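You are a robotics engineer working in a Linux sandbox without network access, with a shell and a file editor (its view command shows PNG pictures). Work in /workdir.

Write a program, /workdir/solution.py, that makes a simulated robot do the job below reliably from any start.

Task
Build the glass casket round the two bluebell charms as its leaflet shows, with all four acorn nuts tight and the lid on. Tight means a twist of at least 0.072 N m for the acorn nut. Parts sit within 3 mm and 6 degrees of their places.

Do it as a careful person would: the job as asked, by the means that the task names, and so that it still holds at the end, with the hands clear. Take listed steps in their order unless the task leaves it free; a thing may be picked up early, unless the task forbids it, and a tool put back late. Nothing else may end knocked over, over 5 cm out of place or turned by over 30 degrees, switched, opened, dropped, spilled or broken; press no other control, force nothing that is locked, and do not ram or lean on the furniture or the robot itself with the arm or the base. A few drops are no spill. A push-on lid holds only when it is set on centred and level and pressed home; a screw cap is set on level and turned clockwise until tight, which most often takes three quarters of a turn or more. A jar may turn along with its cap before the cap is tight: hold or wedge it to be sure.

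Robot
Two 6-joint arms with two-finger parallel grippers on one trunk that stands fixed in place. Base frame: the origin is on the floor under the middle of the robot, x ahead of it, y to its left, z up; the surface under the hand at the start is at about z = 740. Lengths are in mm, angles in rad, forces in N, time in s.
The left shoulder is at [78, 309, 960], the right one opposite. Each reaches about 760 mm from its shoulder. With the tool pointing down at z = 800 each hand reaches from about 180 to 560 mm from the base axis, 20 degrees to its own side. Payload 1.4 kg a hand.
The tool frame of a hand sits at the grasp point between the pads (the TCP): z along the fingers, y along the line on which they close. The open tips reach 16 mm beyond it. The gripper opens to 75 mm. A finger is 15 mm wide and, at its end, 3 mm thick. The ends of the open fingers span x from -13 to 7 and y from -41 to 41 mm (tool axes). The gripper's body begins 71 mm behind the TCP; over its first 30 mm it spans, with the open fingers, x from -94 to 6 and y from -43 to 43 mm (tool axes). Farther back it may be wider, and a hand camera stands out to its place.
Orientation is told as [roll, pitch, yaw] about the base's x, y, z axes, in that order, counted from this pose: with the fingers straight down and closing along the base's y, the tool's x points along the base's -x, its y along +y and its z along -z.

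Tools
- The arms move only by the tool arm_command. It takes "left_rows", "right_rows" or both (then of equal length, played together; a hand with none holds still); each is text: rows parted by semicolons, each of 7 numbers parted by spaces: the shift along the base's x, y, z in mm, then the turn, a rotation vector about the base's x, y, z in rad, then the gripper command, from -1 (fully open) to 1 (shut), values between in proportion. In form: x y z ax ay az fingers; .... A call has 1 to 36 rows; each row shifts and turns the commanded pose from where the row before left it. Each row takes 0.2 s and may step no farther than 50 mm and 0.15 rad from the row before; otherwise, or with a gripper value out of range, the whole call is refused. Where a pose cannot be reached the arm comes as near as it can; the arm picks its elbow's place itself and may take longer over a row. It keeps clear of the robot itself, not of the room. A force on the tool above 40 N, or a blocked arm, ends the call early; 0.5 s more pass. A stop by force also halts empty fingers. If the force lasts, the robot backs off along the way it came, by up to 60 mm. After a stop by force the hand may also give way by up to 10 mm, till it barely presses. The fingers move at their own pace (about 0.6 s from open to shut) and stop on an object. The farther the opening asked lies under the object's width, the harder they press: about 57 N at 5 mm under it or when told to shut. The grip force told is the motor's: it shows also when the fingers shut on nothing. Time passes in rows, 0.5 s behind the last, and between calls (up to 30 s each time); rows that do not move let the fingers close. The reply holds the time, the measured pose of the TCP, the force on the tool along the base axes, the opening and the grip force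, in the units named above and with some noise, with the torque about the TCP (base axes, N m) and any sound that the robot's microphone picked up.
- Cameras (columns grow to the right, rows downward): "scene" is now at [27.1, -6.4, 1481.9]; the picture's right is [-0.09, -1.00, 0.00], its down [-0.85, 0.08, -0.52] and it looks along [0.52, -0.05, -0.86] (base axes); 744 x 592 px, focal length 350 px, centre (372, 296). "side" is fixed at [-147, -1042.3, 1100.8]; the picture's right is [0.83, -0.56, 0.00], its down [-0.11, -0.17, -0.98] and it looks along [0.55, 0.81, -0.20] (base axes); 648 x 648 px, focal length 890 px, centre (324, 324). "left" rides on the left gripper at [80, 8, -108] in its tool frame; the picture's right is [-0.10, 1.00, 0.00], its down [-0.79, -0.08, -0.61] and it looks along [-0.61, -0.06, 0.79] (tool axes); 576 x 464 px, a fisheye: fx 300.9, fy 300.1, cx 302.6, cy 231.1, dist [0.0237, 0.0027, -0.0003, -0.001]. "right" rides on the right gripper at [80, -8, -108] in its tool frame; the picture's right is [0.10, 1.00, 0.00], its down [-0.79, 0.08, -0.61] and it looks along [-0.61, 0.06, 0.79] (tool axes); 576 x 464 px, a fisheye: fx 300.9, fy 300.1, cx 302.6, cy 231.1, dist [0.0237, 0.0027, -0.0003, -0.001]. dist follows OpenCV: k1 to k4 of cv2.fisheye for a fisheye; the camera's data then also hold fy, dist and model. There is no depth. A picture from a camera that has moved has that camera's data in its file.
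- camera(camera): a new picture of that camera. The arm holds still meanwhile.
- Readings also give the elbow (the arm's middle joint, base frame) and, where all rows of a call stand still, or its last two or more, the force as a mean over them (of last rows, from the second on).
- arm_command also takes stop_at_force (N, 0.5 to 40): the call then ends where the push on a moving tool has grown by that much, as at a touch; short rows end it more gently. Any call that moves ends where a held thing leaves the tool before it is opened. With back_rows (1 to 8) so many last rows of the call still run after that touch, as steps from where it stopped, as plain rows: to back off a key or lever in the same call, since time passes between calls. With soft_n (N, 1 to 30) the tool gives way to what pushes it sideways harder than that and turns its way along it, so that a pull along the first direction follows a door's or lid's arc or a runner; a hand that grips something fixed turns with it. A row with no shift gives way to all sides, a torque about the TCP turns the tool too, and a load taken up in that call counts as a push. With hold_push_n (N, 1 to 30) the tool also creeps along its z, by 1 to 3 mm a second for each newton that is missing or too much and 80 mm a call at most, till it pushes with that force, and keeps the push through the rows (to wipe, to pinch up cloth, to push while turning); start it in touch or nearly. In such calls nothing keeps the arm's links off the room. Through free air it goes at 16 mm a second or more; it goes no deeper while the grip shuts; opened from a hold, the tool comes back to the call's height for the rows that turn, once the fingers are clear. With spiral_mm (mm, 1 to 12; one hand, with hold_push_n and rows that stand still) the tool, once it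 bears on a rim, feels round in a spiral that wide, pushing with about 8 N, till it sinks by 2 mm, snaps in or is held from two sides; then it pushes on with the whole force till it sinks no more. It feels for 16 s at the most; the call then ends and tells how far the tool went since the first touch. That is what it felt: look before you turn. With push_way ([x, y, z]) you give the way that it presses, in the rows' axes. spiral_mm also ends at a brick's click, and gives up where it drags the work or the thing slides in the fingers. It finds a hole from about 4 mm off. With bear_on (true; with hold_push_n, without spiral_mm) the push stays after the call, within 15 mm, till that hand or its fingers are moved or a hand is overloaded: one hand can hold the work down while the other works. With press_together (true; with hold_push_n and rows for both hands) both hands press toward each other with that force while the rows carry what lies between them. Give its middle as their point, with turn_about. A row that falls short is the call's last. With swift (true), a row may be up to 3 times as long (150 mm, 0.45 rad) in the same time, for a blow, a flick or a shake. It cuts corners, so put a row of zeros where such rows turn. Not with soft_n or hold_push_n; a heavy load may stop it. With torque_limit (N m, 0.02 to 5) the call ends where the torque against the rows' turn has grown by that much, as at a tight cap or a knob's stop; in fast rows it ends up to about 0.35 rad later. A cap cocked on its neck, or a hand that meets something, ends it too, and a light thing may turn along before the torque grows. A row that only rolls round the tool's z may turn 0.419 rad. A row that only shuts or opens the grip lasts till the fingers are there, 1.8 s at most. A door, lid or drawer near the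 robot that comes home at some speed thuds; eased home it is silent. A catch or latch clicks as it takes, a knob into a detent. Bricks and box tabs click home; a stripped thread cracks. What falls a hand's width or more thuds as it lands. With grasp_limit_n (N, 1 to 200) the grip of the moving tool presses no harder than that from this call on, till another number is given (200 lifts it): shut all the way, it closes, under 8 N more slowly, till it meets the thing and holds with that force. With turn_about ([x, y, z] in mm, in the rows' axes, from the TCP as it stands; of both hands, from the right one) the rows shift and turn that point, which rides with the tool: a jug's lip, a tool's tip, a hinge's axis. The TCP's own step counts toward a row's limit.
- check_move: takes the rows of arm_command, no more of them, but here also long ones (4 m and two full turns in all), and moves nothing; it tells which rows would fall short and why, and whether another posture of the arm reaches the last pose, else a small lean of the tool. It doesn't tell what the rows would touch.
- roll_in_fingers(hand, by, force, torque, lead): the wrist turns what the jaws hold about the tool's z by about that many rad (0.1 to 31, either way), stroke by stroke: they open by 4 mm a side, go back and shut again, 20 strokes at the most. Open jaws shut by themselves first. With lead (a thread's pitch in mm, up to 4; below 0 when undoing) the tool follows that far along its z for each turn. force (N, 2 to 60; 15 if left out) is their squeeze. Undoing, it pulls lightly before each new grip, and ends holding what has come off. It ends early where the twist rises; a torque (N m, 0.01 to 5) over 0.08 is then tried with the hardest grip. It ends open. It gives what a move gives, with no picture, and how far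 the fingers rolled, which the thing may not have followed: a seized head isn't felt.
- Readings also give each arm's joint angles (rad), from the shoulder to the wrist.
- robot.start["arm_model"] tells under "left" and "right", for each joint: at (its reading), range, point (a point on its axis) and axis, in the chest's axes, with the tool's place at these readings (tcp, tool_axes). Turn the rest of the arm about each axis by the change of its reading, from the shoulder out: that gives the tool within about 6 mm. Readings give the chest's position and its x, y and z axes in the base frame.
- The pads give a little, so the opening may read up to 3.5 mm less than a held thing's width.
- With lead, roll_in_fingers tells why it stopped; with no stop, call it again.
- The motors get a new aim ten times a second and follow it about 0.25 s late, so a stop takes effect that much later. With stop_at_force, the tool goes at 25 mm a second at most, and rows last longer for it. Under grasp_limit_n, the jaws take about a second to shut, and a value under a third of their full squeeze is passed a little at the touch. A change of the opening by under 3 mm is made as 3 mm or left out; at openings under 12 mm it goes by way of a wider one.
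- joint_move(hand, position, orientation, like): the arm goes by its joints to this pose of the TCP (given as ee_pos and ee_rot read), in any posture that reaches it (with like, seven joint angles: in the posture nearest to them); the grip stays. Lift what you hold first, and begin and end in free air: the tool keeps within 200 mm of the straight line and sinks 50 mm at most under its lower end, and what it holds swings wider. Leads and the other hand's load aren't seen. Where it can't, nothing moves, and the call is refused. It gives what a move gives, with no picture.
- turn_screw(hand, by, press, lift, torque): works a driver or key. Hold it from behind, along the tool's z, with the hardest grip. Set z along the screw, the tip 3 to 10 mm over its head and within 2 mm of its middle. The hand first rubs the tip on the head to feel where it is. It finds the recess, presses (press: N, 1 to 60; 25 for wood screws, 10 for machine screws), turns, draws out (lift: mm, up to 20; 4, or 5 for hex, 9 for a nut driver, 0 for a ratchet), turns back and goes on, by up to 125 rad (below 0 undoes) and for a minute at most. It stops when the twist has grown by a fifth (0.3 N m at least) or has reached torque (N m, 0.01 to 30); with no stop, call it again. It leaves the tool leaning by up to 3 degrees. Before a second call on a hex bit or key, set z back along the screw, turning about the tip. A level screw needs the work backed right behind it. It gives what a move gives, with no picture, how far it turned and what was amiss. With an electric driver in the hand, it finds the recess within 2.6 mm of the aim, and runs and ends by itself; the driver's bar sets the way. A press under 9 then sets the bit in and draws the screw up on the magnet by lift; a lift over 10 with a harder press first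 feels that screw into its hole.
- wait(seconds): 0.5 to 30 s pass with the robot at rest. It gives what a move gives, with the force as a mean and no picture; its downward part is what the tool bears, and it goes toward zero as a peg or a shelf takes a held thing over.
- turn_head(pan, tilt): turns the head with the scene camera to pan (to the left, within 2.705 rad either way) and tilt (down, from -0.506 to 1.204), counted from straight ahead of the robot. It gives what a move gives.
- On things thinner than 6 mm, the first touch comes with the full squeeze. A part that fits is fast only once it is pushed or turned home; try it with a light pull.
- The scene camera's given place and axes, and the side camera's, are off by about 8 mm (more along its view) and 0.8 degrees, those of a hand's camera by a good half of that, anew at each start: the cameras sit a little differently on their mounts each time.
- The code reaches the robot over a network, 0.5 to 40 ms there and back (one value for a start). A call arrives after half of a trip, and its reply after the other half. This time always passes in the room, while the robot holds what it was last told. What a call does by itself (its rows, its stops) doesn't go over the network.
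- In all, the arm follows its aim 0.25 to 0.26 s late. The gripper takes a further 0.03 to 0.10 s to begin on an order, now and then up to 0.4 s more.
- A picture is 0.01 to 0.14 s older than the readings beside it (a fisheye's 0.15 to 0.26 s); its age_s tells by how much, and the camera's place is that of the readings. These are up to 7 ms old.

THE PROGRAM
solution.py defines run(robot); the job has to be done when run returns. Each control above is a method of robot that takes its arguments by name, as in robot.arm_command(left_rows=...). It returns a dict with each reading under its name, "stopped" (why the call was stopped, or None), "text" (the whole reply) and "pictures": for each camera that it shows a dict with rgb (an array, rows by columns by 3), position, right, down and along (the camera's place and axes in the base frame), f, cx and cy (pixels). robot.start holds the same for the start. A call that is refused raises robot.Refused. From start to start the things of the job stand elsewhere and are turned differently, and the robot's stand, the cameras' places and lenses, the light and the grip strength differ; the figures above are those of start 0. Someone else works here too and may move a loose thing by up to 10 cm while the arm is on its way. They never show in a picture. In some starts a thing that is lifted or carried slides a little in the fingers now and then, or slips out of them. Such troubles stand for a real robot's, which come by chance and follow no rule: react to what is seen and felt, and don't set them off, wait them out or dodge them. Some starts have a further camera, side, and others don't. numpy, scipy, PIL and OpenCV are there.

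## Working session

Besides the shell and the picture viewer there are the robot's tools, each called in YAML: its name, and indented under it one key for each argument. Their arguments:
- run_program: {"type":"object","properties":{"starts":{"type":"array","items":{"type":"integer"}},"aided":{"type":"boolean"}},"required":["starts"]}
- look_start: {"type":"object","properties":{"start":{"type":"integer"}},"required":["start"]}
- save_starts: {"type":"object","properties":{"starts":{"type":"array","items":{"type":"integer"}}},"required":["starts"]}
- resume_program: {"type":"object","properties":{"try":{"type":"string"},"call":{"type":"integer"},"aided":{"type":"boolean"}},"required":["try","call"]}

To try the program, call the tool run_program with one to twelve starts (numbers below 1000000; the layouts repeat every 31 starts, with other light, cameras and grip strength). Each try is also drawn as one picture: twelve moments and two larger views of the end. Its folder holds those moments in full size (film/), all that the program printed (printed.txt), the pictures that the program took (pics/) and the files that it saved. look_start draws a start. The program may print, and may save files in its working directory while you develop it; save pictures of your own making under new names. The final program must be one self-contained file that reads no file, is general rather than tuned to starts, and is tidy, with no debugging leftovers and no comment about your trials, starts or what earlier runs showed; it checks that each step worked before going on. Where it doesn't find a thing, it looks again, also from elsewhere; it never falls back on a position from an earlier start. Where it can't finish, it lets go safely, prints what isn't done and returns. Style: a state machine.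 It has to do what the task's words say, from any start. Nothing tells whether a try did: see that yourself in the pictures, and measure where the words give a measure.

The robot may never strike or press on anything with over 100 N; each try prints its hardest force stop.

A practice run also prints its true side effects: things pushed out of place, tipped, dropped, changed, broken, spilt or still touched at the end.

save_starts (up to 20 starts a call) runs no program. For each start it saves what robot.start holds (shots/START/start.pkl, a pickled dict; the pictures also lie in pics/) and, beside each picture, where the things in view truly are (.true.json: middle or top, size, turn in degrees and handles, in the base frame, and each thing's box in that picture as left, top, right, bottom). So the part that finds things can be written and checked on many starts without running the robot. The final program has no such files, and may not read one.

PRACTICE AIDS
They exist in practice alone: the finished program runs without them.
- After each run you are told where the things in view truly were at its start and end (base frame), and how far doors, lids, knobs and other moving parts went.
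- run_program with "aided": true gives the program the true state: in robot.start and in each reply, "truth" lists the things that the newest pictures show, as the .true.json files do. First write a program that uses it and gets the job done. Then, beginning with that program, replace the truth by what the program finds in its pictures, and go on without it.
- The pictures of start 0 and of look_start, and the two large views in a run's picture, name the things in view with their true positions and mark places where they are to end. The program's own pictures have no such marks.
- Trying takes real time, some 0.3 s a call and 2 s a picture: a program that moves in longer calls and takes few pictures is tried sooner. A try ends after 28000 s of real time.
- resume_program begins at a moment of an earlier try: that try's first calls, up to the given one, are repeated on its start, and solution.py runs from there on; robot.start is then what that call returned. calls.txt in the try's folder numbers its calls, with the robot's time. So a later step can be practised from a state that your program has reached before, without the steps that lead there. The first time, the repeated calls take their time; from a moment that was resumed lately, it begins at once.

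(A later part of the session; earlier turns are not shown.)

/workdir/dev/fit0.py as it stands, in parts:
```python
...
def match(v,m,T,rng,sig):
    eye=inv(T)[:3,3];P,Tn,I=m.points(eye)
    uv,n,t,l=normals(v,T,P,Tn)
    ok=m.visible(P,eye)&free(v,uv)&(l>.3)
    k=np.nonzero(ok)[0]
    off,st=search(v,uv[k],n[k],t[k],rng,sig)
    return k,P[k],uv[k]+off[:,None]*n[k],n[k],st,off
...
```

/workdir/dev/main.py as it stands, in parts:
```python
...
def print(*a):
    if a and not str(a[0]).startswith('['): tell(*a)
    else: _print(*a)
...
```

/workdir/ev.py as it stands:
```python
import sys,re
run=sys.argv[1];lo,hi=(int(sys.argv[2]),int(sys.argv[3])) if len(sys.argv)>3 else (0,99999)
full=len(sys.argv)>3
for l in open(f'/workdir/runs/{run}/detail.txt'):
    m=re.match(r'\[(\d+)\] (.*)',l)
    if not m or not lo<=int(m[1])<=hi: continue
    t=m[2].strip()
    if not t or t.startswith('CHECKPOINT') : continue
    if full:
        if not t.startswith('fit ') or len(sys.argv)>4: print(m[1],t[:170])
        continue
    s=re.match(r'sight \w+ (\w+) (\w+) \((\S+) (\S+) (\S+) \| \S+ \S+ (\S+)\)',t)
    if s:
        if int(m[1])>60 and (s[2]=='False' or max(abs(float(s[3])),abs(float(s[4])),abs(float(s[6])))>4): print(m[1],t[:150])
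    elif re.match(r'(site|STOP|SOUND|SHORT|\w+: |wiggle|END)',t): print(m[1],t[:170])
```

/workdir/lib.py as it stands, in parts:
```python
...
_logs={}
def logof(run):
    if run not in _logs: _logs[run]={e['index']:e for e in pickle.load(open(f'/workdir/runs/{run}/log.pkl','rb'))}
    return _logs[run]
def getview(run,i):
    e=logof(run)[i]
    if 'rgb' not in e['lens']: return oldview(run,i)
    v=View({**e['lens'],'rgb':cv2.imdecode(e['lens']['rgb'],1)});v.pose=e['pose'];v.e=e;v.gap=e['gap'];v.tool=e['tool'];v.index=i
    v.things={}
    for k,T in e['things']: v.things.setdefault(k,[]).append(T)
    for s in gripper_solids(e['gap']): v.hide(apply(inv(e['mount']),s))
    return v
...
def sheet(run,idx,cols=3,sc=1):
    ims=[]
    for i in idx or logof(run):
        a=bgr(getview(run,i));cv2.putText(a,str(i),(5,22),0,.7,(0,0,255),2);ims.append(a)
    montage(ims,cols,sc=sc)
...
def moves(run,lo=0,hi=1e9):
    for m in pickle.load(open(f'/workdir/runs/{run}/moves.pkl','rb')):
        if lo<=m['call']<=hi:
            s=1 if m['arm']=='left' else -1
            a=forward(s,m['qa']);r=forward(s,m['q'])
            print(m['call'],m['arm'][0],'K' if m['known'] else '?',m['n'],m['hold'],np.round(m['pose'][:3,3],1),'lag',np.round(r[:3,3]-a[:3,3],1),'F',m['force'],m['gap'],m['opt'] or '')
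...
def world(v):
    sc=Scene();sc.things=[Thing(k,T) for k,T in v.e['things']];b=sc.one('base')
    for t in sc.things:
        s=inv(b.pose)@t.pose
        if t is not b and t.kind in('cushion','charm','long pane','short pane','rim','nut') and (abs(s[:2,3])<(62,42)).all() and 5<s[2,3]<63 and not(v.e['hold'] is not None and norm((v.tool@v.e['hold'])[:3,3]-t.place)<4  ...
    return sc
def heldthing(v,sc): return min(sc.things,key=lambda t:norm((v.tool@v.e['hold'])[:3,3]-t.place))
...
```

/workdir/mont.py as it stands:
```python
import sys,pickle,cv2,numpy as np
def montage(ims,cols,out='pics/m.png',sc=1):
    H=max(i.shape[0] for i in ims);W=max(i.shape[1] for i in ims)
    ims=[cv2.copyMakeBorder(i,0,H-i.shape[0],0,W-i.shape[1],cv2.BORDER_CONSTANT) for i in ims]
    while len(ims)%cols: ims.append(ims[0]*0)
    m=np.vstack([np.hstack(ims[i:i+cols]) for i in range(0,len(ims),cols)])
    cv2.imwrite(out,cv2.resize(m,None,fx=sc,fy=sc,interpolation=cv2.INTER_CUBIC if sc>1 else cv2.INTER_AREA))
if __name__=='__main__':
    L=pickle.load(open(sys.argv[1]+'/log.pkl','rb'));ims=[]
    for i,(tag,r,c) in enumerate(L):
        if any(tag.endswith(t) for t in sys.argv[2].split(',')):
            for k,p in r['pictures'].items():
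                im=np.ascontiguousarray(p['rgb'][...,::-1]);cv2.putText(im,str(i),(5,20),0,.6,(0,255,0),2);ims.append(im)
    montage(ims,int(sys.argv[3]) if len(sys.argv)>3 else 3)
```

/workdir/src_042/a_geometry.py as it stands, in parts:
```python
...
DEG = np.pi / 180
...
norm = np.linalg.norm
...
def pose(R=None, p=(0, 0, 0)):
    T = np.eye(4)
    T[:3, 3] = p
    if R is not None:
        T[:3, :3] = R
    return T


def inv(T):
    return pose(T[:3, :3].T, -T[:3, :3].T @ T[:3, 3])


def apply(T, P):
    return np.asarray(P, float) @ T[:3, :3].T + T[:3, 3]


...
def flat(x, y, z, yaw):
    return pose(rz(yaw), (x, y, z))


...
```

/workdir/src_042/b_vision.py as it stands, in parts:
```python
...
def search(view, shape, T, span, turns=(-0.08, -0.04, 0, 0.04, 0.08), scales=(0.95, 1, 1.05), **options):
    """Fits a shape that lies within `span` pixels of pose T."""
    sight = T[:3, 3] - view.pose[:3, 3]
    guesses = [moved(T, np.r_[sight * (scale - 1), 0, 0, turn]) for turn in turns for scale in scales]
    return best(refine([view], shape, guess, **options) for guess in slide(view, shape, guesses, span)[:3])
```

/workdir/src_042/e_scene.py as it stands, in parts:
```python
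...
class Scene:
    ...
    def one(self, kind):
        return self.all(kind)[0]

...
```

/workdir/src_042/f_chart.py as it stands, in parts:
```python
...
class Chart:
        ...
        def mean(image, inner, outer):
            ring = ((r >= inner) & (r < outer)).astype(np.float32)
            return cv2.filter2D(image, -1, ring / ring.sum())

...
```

```bash
cd /workdir; export OMP_NUM_THREADS=1; python3 ev.py 042_start103 255 1130 | grep -v "sight\|miss" | cut -c1-140 | head -90; python3 -c "
from lib import *
L=logof('042_start103');old=None
for i,e in L.items():
    tb=[t for t in e['truth'] if t['name']=='casket base']
    if not tb or i<250: continue
    B=flat(*tb[0]['centre'][:2],740,tb[0]['yaw']*DEG)
    s=[(*np.round(apply(inv(B),t['centre'])),t['tilt']) for t in e['truth'] if t['name']=='bluebell charm']
    if len(s)==2 and (old is None or abs(np.array(s)-old).max()>1.5): print(i,tb[0]['centre'],tb[0]['yaw'],np.array(s).tolist());old=np.array(s)
    if i>1300: break
"
```

```text
255 study r charm 0.62 (354.5 -58.1 740.0 yaw 60.1 slant 0.0) [355. -59.]
255 take charm left tilt 0 cost 6.74 (354.5 -58.1 740.0 yaw 60.1 slant 0.0) -> (369.9 136.5 762.2 yaw 0.2 slant 0.0)
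258 confirm charm 0.52 (-0.34 -0.48 0.21 | -0.01 0.00 0.53)
263 touch -0.51 (-0.74 0.70 -0.51 | 0.19 0.07 -0.25)
266 gripped charm 0.38 70 (0.08 -0.27 0.01 | 0.02 0.02 -0.19)
269 hold charm 0.33 70 (0.35 0.19 0.79 | 0.05 1.69 -0.48) 0.35 69 (-0.30 0.40 0.50 | 0.34 0.58 -0.26)
276 hold charm 0.35 71 (-0.11 0.08 -0.23 | 0.04 -1.41 -0.13) 0.38 71 (0.75 -0.27 -1.01 | -0.47 -1.72 -0.39)
281 hold charm 0.3 71 (0.14 0.06 -0.01 | 0.08 -0.36 -0.00) 0.32 73 (0.34 -0.21 -2.87 | 1.06 3.63 -0.83)
285 hold charm 0.32 70 (-0.01 0.07 -0.26 | 0.04 -1.39 0.20) 0.36 70 (0.23 -0.12 0.29 | 1.85 6.81 -0.30)
291 inspect charm 0.52 184 (-0.71 -0.75 0.99 | -5.27 1.09 -0.24)
291 fit_charms: the charm is not in its place
291 STATE recover 587 526.4
291 STATE fit_charms 587 526.4
291 take charm left tilt 15 cost 12.76 (369.4 137.3 763.3 yaw -0.0 slant 5.4) -> (370.3 136.8 762.2 yaw 0.2 slant 0.0)
293 confirm charm 0.33 (0.45 0.07 0.01 | -0.10 -0.18 -0.08)
302 gripped charm 0.35 72 (0.15 -0.13 -0.04 | 0.07 -0.08 0.22)
305 hold charm 0.33 72 (0.30 0.07 0.56 | 0.10 1.18 0.18) 0.33 72 (-0.56 0.06 0.42 | 0.01 0.75 0.20)
311 hold charm 0.3 71 (-0.03 0.03 -0.18 | 0.16 -1.03 0.36) 0.33 72 (0.05 0.15 -1.04 | -0.00 2.67 0.22)
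318 hold charm 0.26 71 (0.14 -0.16 0.04 | 0.18 -0.52 0.59) 0.33 71 (-0.12 0.01 -0.43 | 0.03 -4.05 0.23)
324 inspect charm 0.54 184 (-0.78 0.21 -0.39 | -0.52 0.49 0.77)
324 STATE fit_charms 636 567.6
324 STATE fit_panes 636 567.6
324 take long pane left tilt 0 cost 0.0 (474.9 302.6 747.7 yaw -111.5 slant 0.0) -> (406.6 110.5 752.1 yaw -89.8 slant 0.0)
326 confirm long pane 0.5 (0.34 1.77 -0.00 | 0.03 0.07 0.01)
344 fit_panes: the base is not where it was
344 STATE recover 680 596.5
373 entry 3.4 (1.42 0.37 3.40 | -0.01 -0.63 0.13)
376 wiggle 3.08 (1.68 0.46 3.08 | 0.16 -0.82 0.05)
379 wiggle 3.54 (2.49 0.58 3.54 | 0.09 -0.98 0.16)
392 entry -1.03 (0.14 -0.17 -1.03 | 0.05 -0.05 -0.08)
398 end 0.4 (-0.01 -0.21 0.40 | 0.01 -0.16 -0.10)
404 review lid 0.93 0.93 (-0.50 -1.50 0.00 | 0.00 0.00 -1.05)
404 review base 0.91 0.91 (3.50 5.50 0.00 | 0.00 0.00 -6.78)
404 review rack 0.67 0.67 (0.50 0.50 0.00 | 0.00 0.00 -1.05)
404 review rim 0.82 0.82 (-4.00 -1.50 0.00 | 0.00 0.00 0.33)
406 STATE fit_panes 803 679.2
406 take long pane left tilt 0 cost 0.0 (472.5 304.1 748.3 yaw -111.2 slant 0.2) -> (413.4 110.0 752.0 yaw -96.0 slant 0.0)
408 confirm long pane 0.47 (-0.60 -1.71 -0.00 | 0.00 -0.01 0.09)
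424 entry -0.1 (0.11 -0.13 -0.10 | -0.01 0.17 0.15)
427 end -0.08 (0.50 -0.34 -0.08 | -0.08 -0.23 -0.12)
434 inspect long pane 0.43 136 (-1.36 0.01 0.49 | 0.86 -0.64 -0.25)
434 STATE fit_panes 861 719.0
434 take short pane left tilt 0 cost 0.03 (427.3 321.6 747.4 yaw -111.3 slant 0.0) -> (371.0 56.6 752.0 yaw -6.0 slant 0.0)
436 confirm short pane 0.36 (-0.19 -0.04 -0.00 | -0.10 -0.27 -0.09)
464 entry -7.69 (0.50 -0.37 -7.69 | 0.27 0.01 -0.08)
471 end -0.46 (0.23 -0.34 -0.46 | -0.06 -0.30 0.02)
478 inspect short pane 0.34 145 (-0.37 0.49 -0.17 | -0.51 0.65 0.15)
478 STATE fit_panes 950 778.3
478 take short pane left tilt 0 cost 0.03 (516.1 286.4 747.5 yaw -111.2 slant 0.0) -> (381.5 169.9 752.1 yaw -6.1 slant 0.0)
480 confirm short pane 0.36 (-0.24 -0.49 -0.00 | -0.05 -0.13 -0.04)
515 entry -1.98 (0.63 -0.22 -1.98 | -0.17 0.11 -0.18)
521 end -0.16 (0.18 0.19 -0.16 | -0.17 -0.23 -0.08)
528 inspect short pane 0.34 145 (0.32 0.56 -0.82 | 1.29 -0.02 0.22)
528 STATE fit_panes 1036 840.1
528 take long pane left tilt -15 cost 4.67 (561.0 269.7 747.6 yaw -111.2 slant 0.0) -> (338.8 117.7 752.0 yaw -96.4 slant 0.0)
530 confirm long pane 0.38 (0.29 1.26 -0.00 | 0.07 0.19 -0.06)
576 entry 2.82 (0.48 -0.24 2.82 | -0.25 -0.36 0.05)
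579 wiggle 2.73 (0.93 0.07 2.73 | -0.41 -0.78 -0.08)
582 wiggle 2.8 (1.28 0.47 2.80 | -0.11 -1.04 -0.04)
597 entry 3.09 (0.19 -0.07 3.09 | -0.22 -0.12 -0.09)
600 wiggle 2.83 (0.71 0.27 2.83 | -0.10 -0.40 0.01)
603 wiggle 2.61 (1.22 0.85 2.61 | -0.13 -0.79 -0.23)
629 entry 2.38 (-0.17 -1.11 2.38 | -0.73 -0.55 0.09)
632 wiggle 2.12 (0.23 -1.09 2.12 | -0.69 -0.72 0.04)
635 wiggle 1.99 (0.34 -0.34 1.99 | -0.65 -0.89 -0.02)
636 fit_panes: the long pane does not go to its seat
636 STATE recover 1264 979.7
710 entry 3.44 (2.17 0.09 3.44 | 0.63 -1.48 -0.15)
713 wiggle 2.54 (2.23 0.48 2.54 | 1.21 -2.14 -0.25)
716 wiggle 1.95 (2.53 1.39 1.95 | 1.66 -2.27 -0.33)
736 entry -1.04 (0.24 0.09 -1.04 | -0.14 -0.22 0.27)
742 end 1.76 (0.26 0.20 1.76 | -0.08 -0.24 0.17)
745 STATE fit_panes 1408 1095.9
745 take long pane left tilt 0 cost 3.87 (554.4 274.1 749.7 yaw -110.5 slant 0.3) -> (338.9 117.7 752.2 yaw -96.2 slant 0.0)
747 confirm long pane 0.47 (0.12 0.83 -0.00 | 0.17 0.43 0.04)
818 entry -2.34 (0.14 -0.17 -2.34 | 0.01 -0.22 0.23)
825 end 27.1 (1.37 2.45 27.10 | 1.01 -1.03 0.02)
853 entry -1.97 (-0.15 -0.24 -1.97 | -0.22 -0.34 -0.02)
858 end 24.15 (3.95 -1.58 24.15 | -0.50 -1.21 -0.23)
883 entry -1.24 (-0.11 0.54 -1.24 | 0.05 -0.02 -0.01)
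884 STOP arm_command stopped in row 10 (left hand): the force on the tool passed its limit at 40 N (the readings are from after the stop); t
889 end 23.98 (2.98 0.05 23.98 | 0.08 -0.95 0.05)
890 fit_panes: the long pane does not go to its seat
890 STATE recover 1634 1250.5
919 entry 8.09 (1.00 -0.67 8.09 | 0.26 -0.26 -0.18)
922 wiggle 6.4 (1.94 1.36 6.40 | 1.00 -0.41 -0.23)
925 wiggle 2.92 (1.96 2.57 2.92 | 1.54 -0.20 0.04)
979 entry 6.0 (-0.03 0.74 6.00 | 0.04 0.03 0.11)
982 wiggle 5.98 (0.84 1.31 5.98 | 0.23 -0.34 -0.11)
985 wiggle 5.58 (1.32 2.11 5.58 | 0.49 -0.68 0.21)
253 [369.0, 111.0, 773.0] -89.0 [[25.0, 9.0, 27.0, 0.0], [161.0, -15.0, 6.0, 0.0]]
269 [369.0, 111.0, 773.0] -89.0 [[25.0, 9.0, 27.0, 0.0], [-23.0, 8.0, 83.0, 0.0]]
276 [369.0, 111.0, 773.0] -89.0 [[25.0, 9.0, 27.0, 0.0], [-27.0, 6.0, 30.0, 0.0]]
281 [369.0, 111.0, 773.0] -89.0 [[25.0, 9.0, 27.0, 0.0], [-26.0, 8.0, 31.0, 1.0]]
289 [369.0, 111.0, 773.0] -89.0 [[25.0, 9.0, 27.0, 0.0], [-26.0, 8.0, 28.0, 5.0]]
305 [369.0, 111.0, 773.0] -89.0 [[25.0, 9.0, 27.0, 0.0], [-27.0, 8.0, 78.0, 1.0]]
311 [369.0, 111.0, 773.0] -89.0 [[25.0, 9.0, 27.0, 0.0], [-26.0, 8.0, 30.0, 1.0]]
318 [369.0, 111.0, 773.0] -89.0 [[25.0, 9.0, 27.0, 0.0], [-27.0, 8.0, 32.0, 1.0]]
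322 [369.0, 111.0, 773.0] -89.0 [[25.0, 9.0, 27.0, 0.0], [-27.0, 8.0, 27.0, 0.0]]
344 [387.0, 113.0, 784.0] -95.0 [[24.0, 8.0, 34.0, 20.0], [-27.0, 9.0, 34.0, 20.0]]
346 [376.0, 114.0, 773.0] -96.0 [[24.0, 12.0, 27.0, 0.0], [-27.0, 11.0, 27.0, 0.0]]
432 [376.0, 113.0, 773.0] -96.0 [[24.0, 24.0, 35.0, 58.0], [-28.0, 23.0, 35.0, 58.0]]
861 [367.0, 111.0, 773.0] -101.0 [[24.0, 23.0, 35.0, 58.0], [-26.0, 23.0, 35.0, 58.0]]
```

```bash
cd /workdir; export OMP_NUM_THREADS=1; python3 ev.py 042_start103 324 350 x | cut -c1-140; python3 -c "
from lib import *
moves('042_start103',326,346)
L=logof('042_start103');I=[i for i in L if 323<i<350 or 428<i<436];print(I);sheet('042_start103',I[:8],4,sc=.8)
"
```

```text
324 fit base 0.4 373 (-1.29 0.31 0.44 | -0.06 0.57 0.01)
324 sight left base True (-0.91 0.32 0.09 | 0.00 0.00 -0.03) 10 10
324 inspect charm 0.54 184 (-0.78 0.21 -0.39 | -0.52 0.49 0.77)
324 STATE fit_charms 636 567.6
324 STATE fit_panes 636 567.6
324 take long pane left tilt 0 cost 0.0 (474.9 302.6 747.7 yaw -111.5 slant 0.0) -> (406.6 110.5 752.1 yaw -89.8 slant 0.0)
326 fit rack 0.45 479 (-0.41 0.66 0.31 | -0.05 -0.28 0.02)
326 sight left rack True (-0.49 0.54 0.19 | 0.00 0.00 0.01) 2 2
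326 confirm long pane 0.5 (0.34 1.77 -0.00 | 0.03 0.07 0.01)
333 fit base 0.44 316 (0.11 0.17 0.82 | 0.19 0.03 -0.01)
333 sight left base True (0.03 -0.03 0.32 | 0.00 0.00 0.03) 10 10
333 miss [ -0.12  -0.57 -18.91] [0.32 0.26 0.43]
344 fit base 0.13 373 (-1.80 6.70 1.93 | 0.23 0.69 -4.13)
344 sight left base False (0.00 0.00 0.00 | 0.00 0.00 0.00) 10 10
344 fit_panes: the base is not where it was
344 STATE recover 680 596.5
346 fit rack 0.45 425 (-2.66 0.40 0.21 | -0.18 -0.46 0.21)
346 sight left rack True (-2.83 0.45 0.10 | 0.00 0.00 0.14) None 11
346 miss [ -2.12   3.06 -53.78] [-0.21  0.34  0.1 ]
327 l K 7 1 [473.7 302.8 797.8] lag [-0.7 -2.7  3.1] F [-0.6 -0.2  0.7] 19.7 
328 l K 1 1 [473.4 305.2 794. ] lag [-1.1 -1.6  2.4] F [-1.   0.5  0.9] 19.7 
329 l K 1 0 [473.3 305.1 794.5] lag [-1.2 -1.8  0.5] F [ 3.1 -0.3 -0.7] 19.7 
330 l K 0 2 [474.3 305.1 794.4] lag [-0.2 -1.7  0.3] F [-0.1 -0.5  0.8] 1.9 {'grasp_limit_n': 50}
331 l K 7 1 [472.9 305.6 823.7] lag [-1.7 -1.2 -5.4] F [-0.2  1.  -1.6] 1.9 
332 l K 19 2 [407.  111.3 867.2] lag [-0.4  0.1  3. ] F [ 1.2 -0.8  0.8] 1.9 
334 l K 6 1 [407.3 109.6 854.1] lag [-0.1 -0.7  7.7] F [ 1.1 -0.1  3.7] 1.9 
335 l K 1 1 [407.4 109.9 854. ] lag [ 0.4 -1.1 13.5] F [-2.   0.8  5. ] 1.9 
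336 l K 1 1 [407.4 109.3 853.8] lag [ 0.8 -2.3 19. ] F [ 0.9 -1.  10.1] 1.9 
337 l K 1 1 [407.3 109.2 853.8] lag [ 1.5 -2.6 24.4] F [-0.2  0.8 10.2] 1.9 
338 l K 1 1 [408.  109.6 853.3] lag [ 2.8 -2.8 29.1] F [-5.4  3.6 10.6] 1.9 
339 l K 1 1 [409.  109.5 853.1] lag [ 4.5 -4.3 33.4] F [-1.2  1.  12.7] 1.9 
340 l K 1 1 [422.5 101.6 848.5] lag [ 20.1 -12.7  32.1] F [ 0.4 -0.2 10.4] 1.9 
341 l K 2 1 [424.7 109.8 848. ] lag [ 37.6 -13.7  30.2] F [ 5.  -0.9 10. ] 1.9 
342 l K 2 1 [422.4 110.5 848.7] lag [ 52.2 -15.5  29.4] F [ 4.5  1.  11.3] 1.9 
343 l K 0 1 [422.3 110.5 848.7] lag [ 52.1 -15.5  29.4] F [ 3.5  1.2 11.7] 1.9 
345 l K 21 2 [473.4 300.3 863.3] lag [-1.  -1.8  3.7] F [-0.1 -0.8 -1.1] 1.9 
[324, 326, 333, 344, 346, 432, 434]
```

View /workdir/pics/m.png

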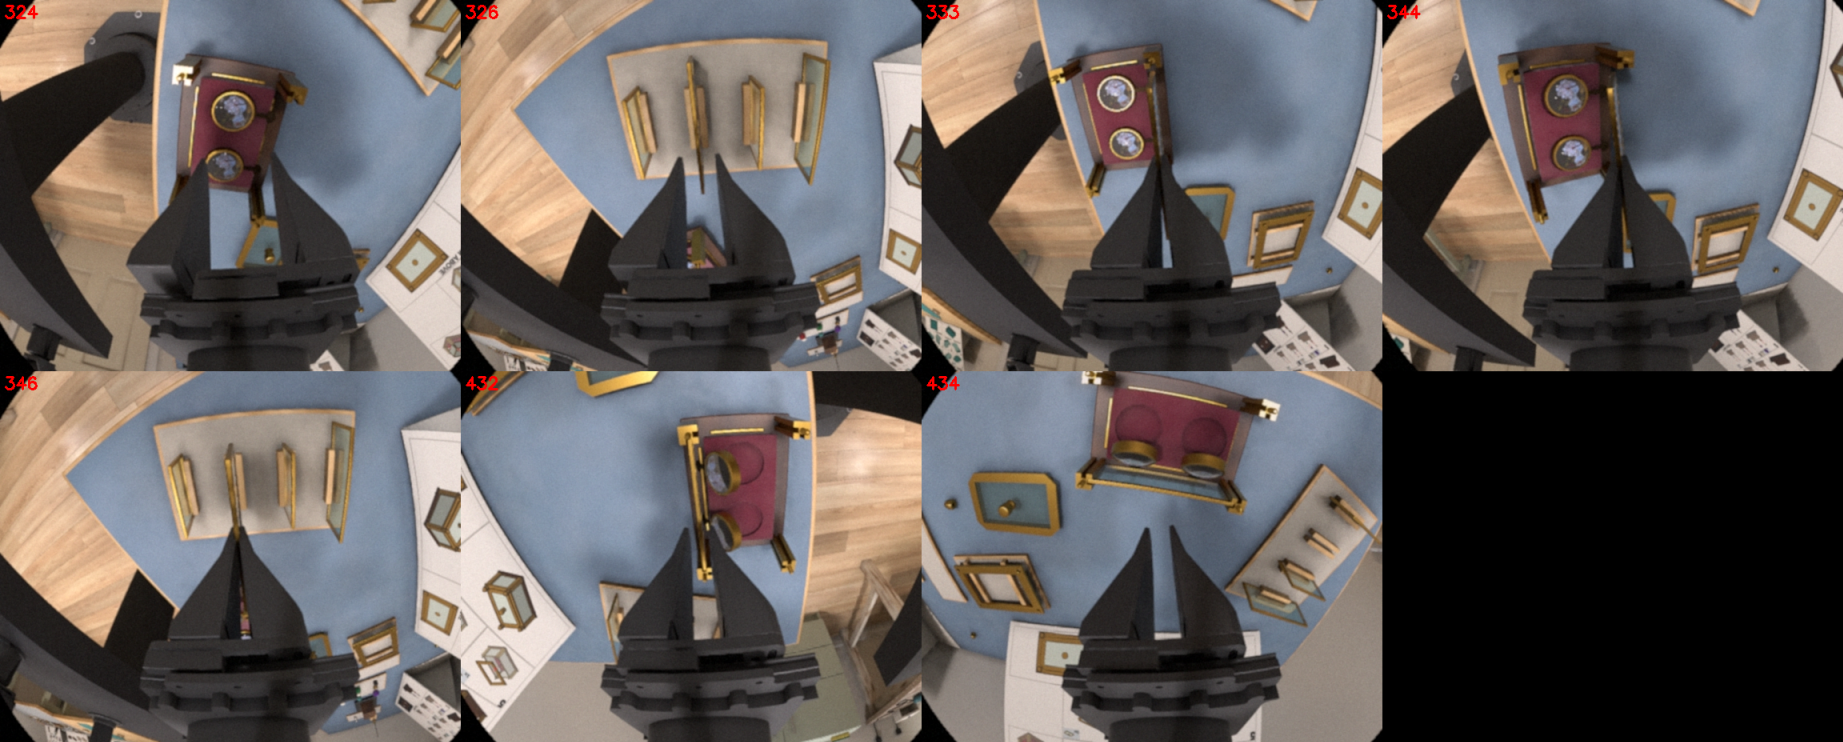

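```bash
cd /workdir; export OMP_NUM_THREADS=1; cat > t3.py <<'E'
from lib import *
import re,lib
for run in sorted(os.path.basename(d) for d in glob.glob('runs/042_*')):
    L=logof(run);lines=open(f'runs/{run}/detail.txt').read().split('\n');cur=None
    for i,l in enumerate(lines):
        m=re.match(r'\[(\d+)\]\s+(.*)',l)
        if not m: continue
        c,t=int(m[1]),m[2]
        if t.startswith('take') and 'pane' in t: cur=[run[9:],c,t.split()[1],t.split()[3][0],t.split()[5]];n=0;err=[]
        elif cur is not None:
            if t.startswith('confirm'): cur.append('cf '+t.split()[3]+' %.1f'%norm([float(x) for x in re.search(r'\((\S+) (\S+)',t).groups()]))
            if t.startswith('miss') and c in L:
                v=getview(run,c);sc=world(v);h=heldthing(v,sc);b=sc.one('base');e=L[c]
                tb=[x for x in e['truth'] if x['name']=='casket base'];tp=[x for x in e['truth'] if x['name']==h.kind and x['centre'][2]>800]
                if tb and tp:
                    d=(np.array(tp[0]['centre'])-tb[0]['centre'])-(h.middle-(b.place+(0,0,33.5)))
                    err.append([*(d@h.pose[:3,:3]),tp[0]['tilt']])
            if re.match('entry|wiggle|end',t): cur.append(t[0]+t.split()[1])
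            if t.startswith('STATE'): print(*cur,'| err',np.round(np.mean(err,0),1) if err else '',len(err));cur=None
    lib._logs.clear()
E
python3 t3.py
```

```text
103 324 long l 0 cf 0.5 1.8 | err [ 1.8 -0.1 -0.5  0. ] 1
103 406 long l 0 cf 0.47 1.8 e-0.1 e-0.08 | err [0.7 0.  0.1 1. ] 2
103 434 short l 0 cf 0.36 0.2 e-7.69 e-0.46 | err [-0.8  0.2  0.9  0.3] 3
103 478 short l 0 cf 0.36 0.5 e-1.98 e-0.16 | err [-0.4  0.5  0.4  0. ] 4
103 528 long l -15 cf 0.38 1.3 e2.82 w2.73 w2.8 e3.09 w2.83 w2.61 e2.38 w2.12 w1.99 | err [ 4.6 -0.1 -1.5 10.7] 9
103 745 long l 0 cf 0.47 0.8 e-2.34 e27.1 e-1.97 e24.15 e-1.24 e23.98 | err [ 5.6  0.5  1.4 14.9] 12
103 1133 long l 0 cf 0.26 0.7 e-3.7 e0.04 | err [0.5 1.  0.3 0.5] 2
105 308 long l 0 cf 0.59 0.3 e-2.57 e-1.22 | err [0.1 0.1 0.7 0. ] 3
105 354 long r 10 cf 0.46 0.5 e-1.72 e-4.4 | err [-0.7  0.4  4.2  0.5] 2
105 398 short l 0 cf 0.52 1.0 e-3.21 e-0.67 | err [1.4 0.4 0.4 0. ] 6
105 466 short l 0 cf 0.52 0.8 e-2.44 e-0.86 | err [0.6 0.2 0.8 0.2] 4
105 539 long l 0 cf 0.5 0.3 e-2.24 e-1.06 | err [ 0.3 -0.   0.7  0. ] 5
105 601 long l -10 cf 0.44 1.2 e-3.03 e-4.26 | err [-0.7  0.1  3.8  0.8] 6
108 238 long l 0 cf 0.47 0.6 e-1.6 e-0.35 | err [-0.8 -0.2  1.1  0.5] 2
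108 268 short l 0 cf 0.41 0.7 e-3.64 e-0.07 | err [-0.9 -0.2  0.3  0. ] 2
108 307 short l 10 cf 0.51 0.8 e-3.8 e-0.33 | err [-0.5 -0.3  0.8  0. ] 3
108 351 long l 35 cf 0.51 0.5 e-3.82 e0.52 | err [ 0.6 -0.5  0.3  0. ] 3
109 226 long l 0 cf 0.5 0.4 e-1.87 e-0.34 | err [-0.5 -0.9  1.3  0. ] 3
109 268 short l 0 cf 0.38 0.3 e-3.03 e-0.54 | err [-0.4  0.2  1.   0. ] 4
109 326 short l 10 cf 0.5 0.7 e-1.75 e-0.85 | err [-0.4  0.4  1.2  0. ] 6
109 398 long l 5 cf 0.42 0.4 e-2.14 e-0.52 | err [0.9 0.2 1.1 0. ] 3
110 304 long l 0 cf 0.57 0.5 e-2.87 e-0.72 | err [-0.1  0.1  0.7  0. ] 3
110 355 short l 0 cf 0.51 0.3 e-1.36 e-0.27 | err [-0.4  0.  -0.   0. ] 6
110 422 short l 5 cf 0.54 0.6 e-2.95 e-1.29 | err [-0.4  0.2  1.1  0.3] 3
110 471 long l 0 cf 0.62 0.1 e-4.05 e-1.19 | err [ 0.2 -0.   0.8  0.2] 5
112 283 long l 0 cf 0.51 0.2 e-3.42 e-0.36 | err [0.2 0.1 0.4 0. ] 4
112 336 long l 0 cf 0.55 0.7 e-3.05 e-0.39 | err [-0.8  0.1  0.9  0. ] 5
112 391 short l 0 cf 0.49 0.9 e-2.52 e-0.59 | err [-0.6 -0.3  0.1  0. ] 2
112 428 short l 0 cf 0.49 1.4 e-1.1 e-1.06 | err [-1.2 -0.5  1.   0.3] 3
113 227 long l 0 cf 0.46 0.1 e-1.34 e-3.04 | err [ 0.3 -0.2  2.6  0. ] 2
113 266 short l 0 cf 0.44 0.4 e-2.48 e-1.42 | err [-0.9  0.5  0.7  0. ] 2
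113 302 short l 0 cf 0.48 1.1 e-2.35 e-0.79 | err [-1.1  0.2  0.8  1. ] 3
113 357 long l 0 cf 0.27 0.3 e-2.45 e-1.51 | err [-0.   0.2  1.4  0. ] 3
115 332 short l 30 cf 0.49 1.2 cf 0.47 0.3 e-2.03 e-0.84 | err [-1.   0.   1.3  0. ] 3
115 378 long l 40 cf 0.51 0.4 e-2.2 e-1.8 | err [-0.4 -0.1  1.3  0. ] 2
115 421 short l 40 cf 0.56 0.9 e-1.21 e-0.38 | err [-2.4 -0.2  0.9  0. ] 4
115 478 long l 45 cf 0.49 0.2 e-2.32 e-0.34 | err [-1.3 -0.2  0.6  0.3] 6
118 356 long l 0 cf 0.43 0.2 e-1.48 e-0.47 | err [0.6 0.4 1.1 0. ] 4
118 406 short l 0 cf 0.42 0.8 e-2.36 e-0.02 | err [ 0.4 -0.7  0.8  1. ] 2
118 465 long l 10 cf 0.5 0.2 e-2.29 e2.34 | err [ 0.6 -0.3 -1.7  0. ] 3
118 501 short l 15 cf 0.49 0.7 e-1.62 e-0.05 | err [0.2 0.7 0.8 0. ] 2
119 357 long l 0 cf 0.6 1.0 e-1.42 e-1.05 | err [ 1.1 -0.1  1.4  0. ] 2
119 395 short l 0 cf 0.53 0.3 e-2.02 e-0.61 | err [-0.1  0.5  0.7  0.5] 2
119 428 short l 10 cf 0.54 0.2 e-1.02 e-4.74 | err [0.5 0.  4.4 1. ] 3
119 495 long l 5 cf 0.53 0.4 e-1.31 e-0.43 | err [-0.1  0.3  1.1  0. ] 4
120 427 long l 0 cf 0.61 0.9 e-3.03 e1.49 | err [ 0.8  0.3 -0.3  1.3] 3
120 468 short l 0 cf 0.56 0.4 e-2.83 e-0.45 | err [-0.7 -0.1  0.6  0. ] 4
120 518 short l 20 cf 0.54 0.6 e-2.78 e-0.4 | err [ 0.3 -0.4  1.5  0. ] 2
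120 567 long l 35 cf 0.55 0.4 e-1.83 e0.06 | err [ 1.1 -0.1  0.4  0.3] 3
94 387 long l 0 cf 0.52 0.2 e-1.73 e-1.02 | err [ 0.4 -0.   0.8  0. ] 2
94 419 long l -15 cf 0.39 1.0 e-1.43 e-3.16 | err [1.5 0.4 3.5 0.3] 6
94 480 short l 0 cf 0.44 0.5 e-2.94 e-0.44 | err [ 0.3 -0.2  0.9  0. ] 2
94 521 short l 0 cf 0.41 0.2 e-3.48 e-0.41 | err [0.  0.5 1.1 0.5] 2
94 571 long l 0 cf 0.44 0.3 e-1.52 e-0.82 | err [-0.8 -0.2  1.2  0. ] 4
94 624 long l -10 cf 0.4 0.3 e-5.46 e1.47 | err [-0.9  0.4 -1.6  0. ] 2
```

```bash
cd /workdir && ls && wc -l src/*.py
```

```text
an4.py
an5.py
build.py
bund.py
cal1.py
cal2.py
cal3.py
caldata.pkl
cmp.py
crop.py
dev
dry.py
dry_all.txt
dry_out.txt
e1.py
e2.py
e3.py
e4.py
ed.py
ev.py
g_base.pkl
g_base.py
g_fing.pkl
g_fing.py
g_rest.py
kin.py
layouts.pkl
layouts.py
lib.py
lint.py
lst.py
mklay.py
mont.py
ov.pkl
pics
runs
shots
show.py
solution.py
src
src_031
src_036
src_037
src_042
start0
sv.py
t.py
t2.py
t3.py
t4.py
t5.py
t6.py
t7.py
t8.py
zoff.py
   181 src/a_geometry.py
   309 src/b_vision.py
   189 src/c_shapes.py
   307 src/d_arm.py
   271 src/e_scene.py
   178 src/f_chart.py
   114 src/f_sight.py
   110 src/f_small.py
   232 src/g_handling.py
   222 src/g_survey.py
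   313 src/h_worker.py
   171 src/i_reach.py
   219 src/j_nuts.py
   312 src/k_builder.py
  3128 total
```

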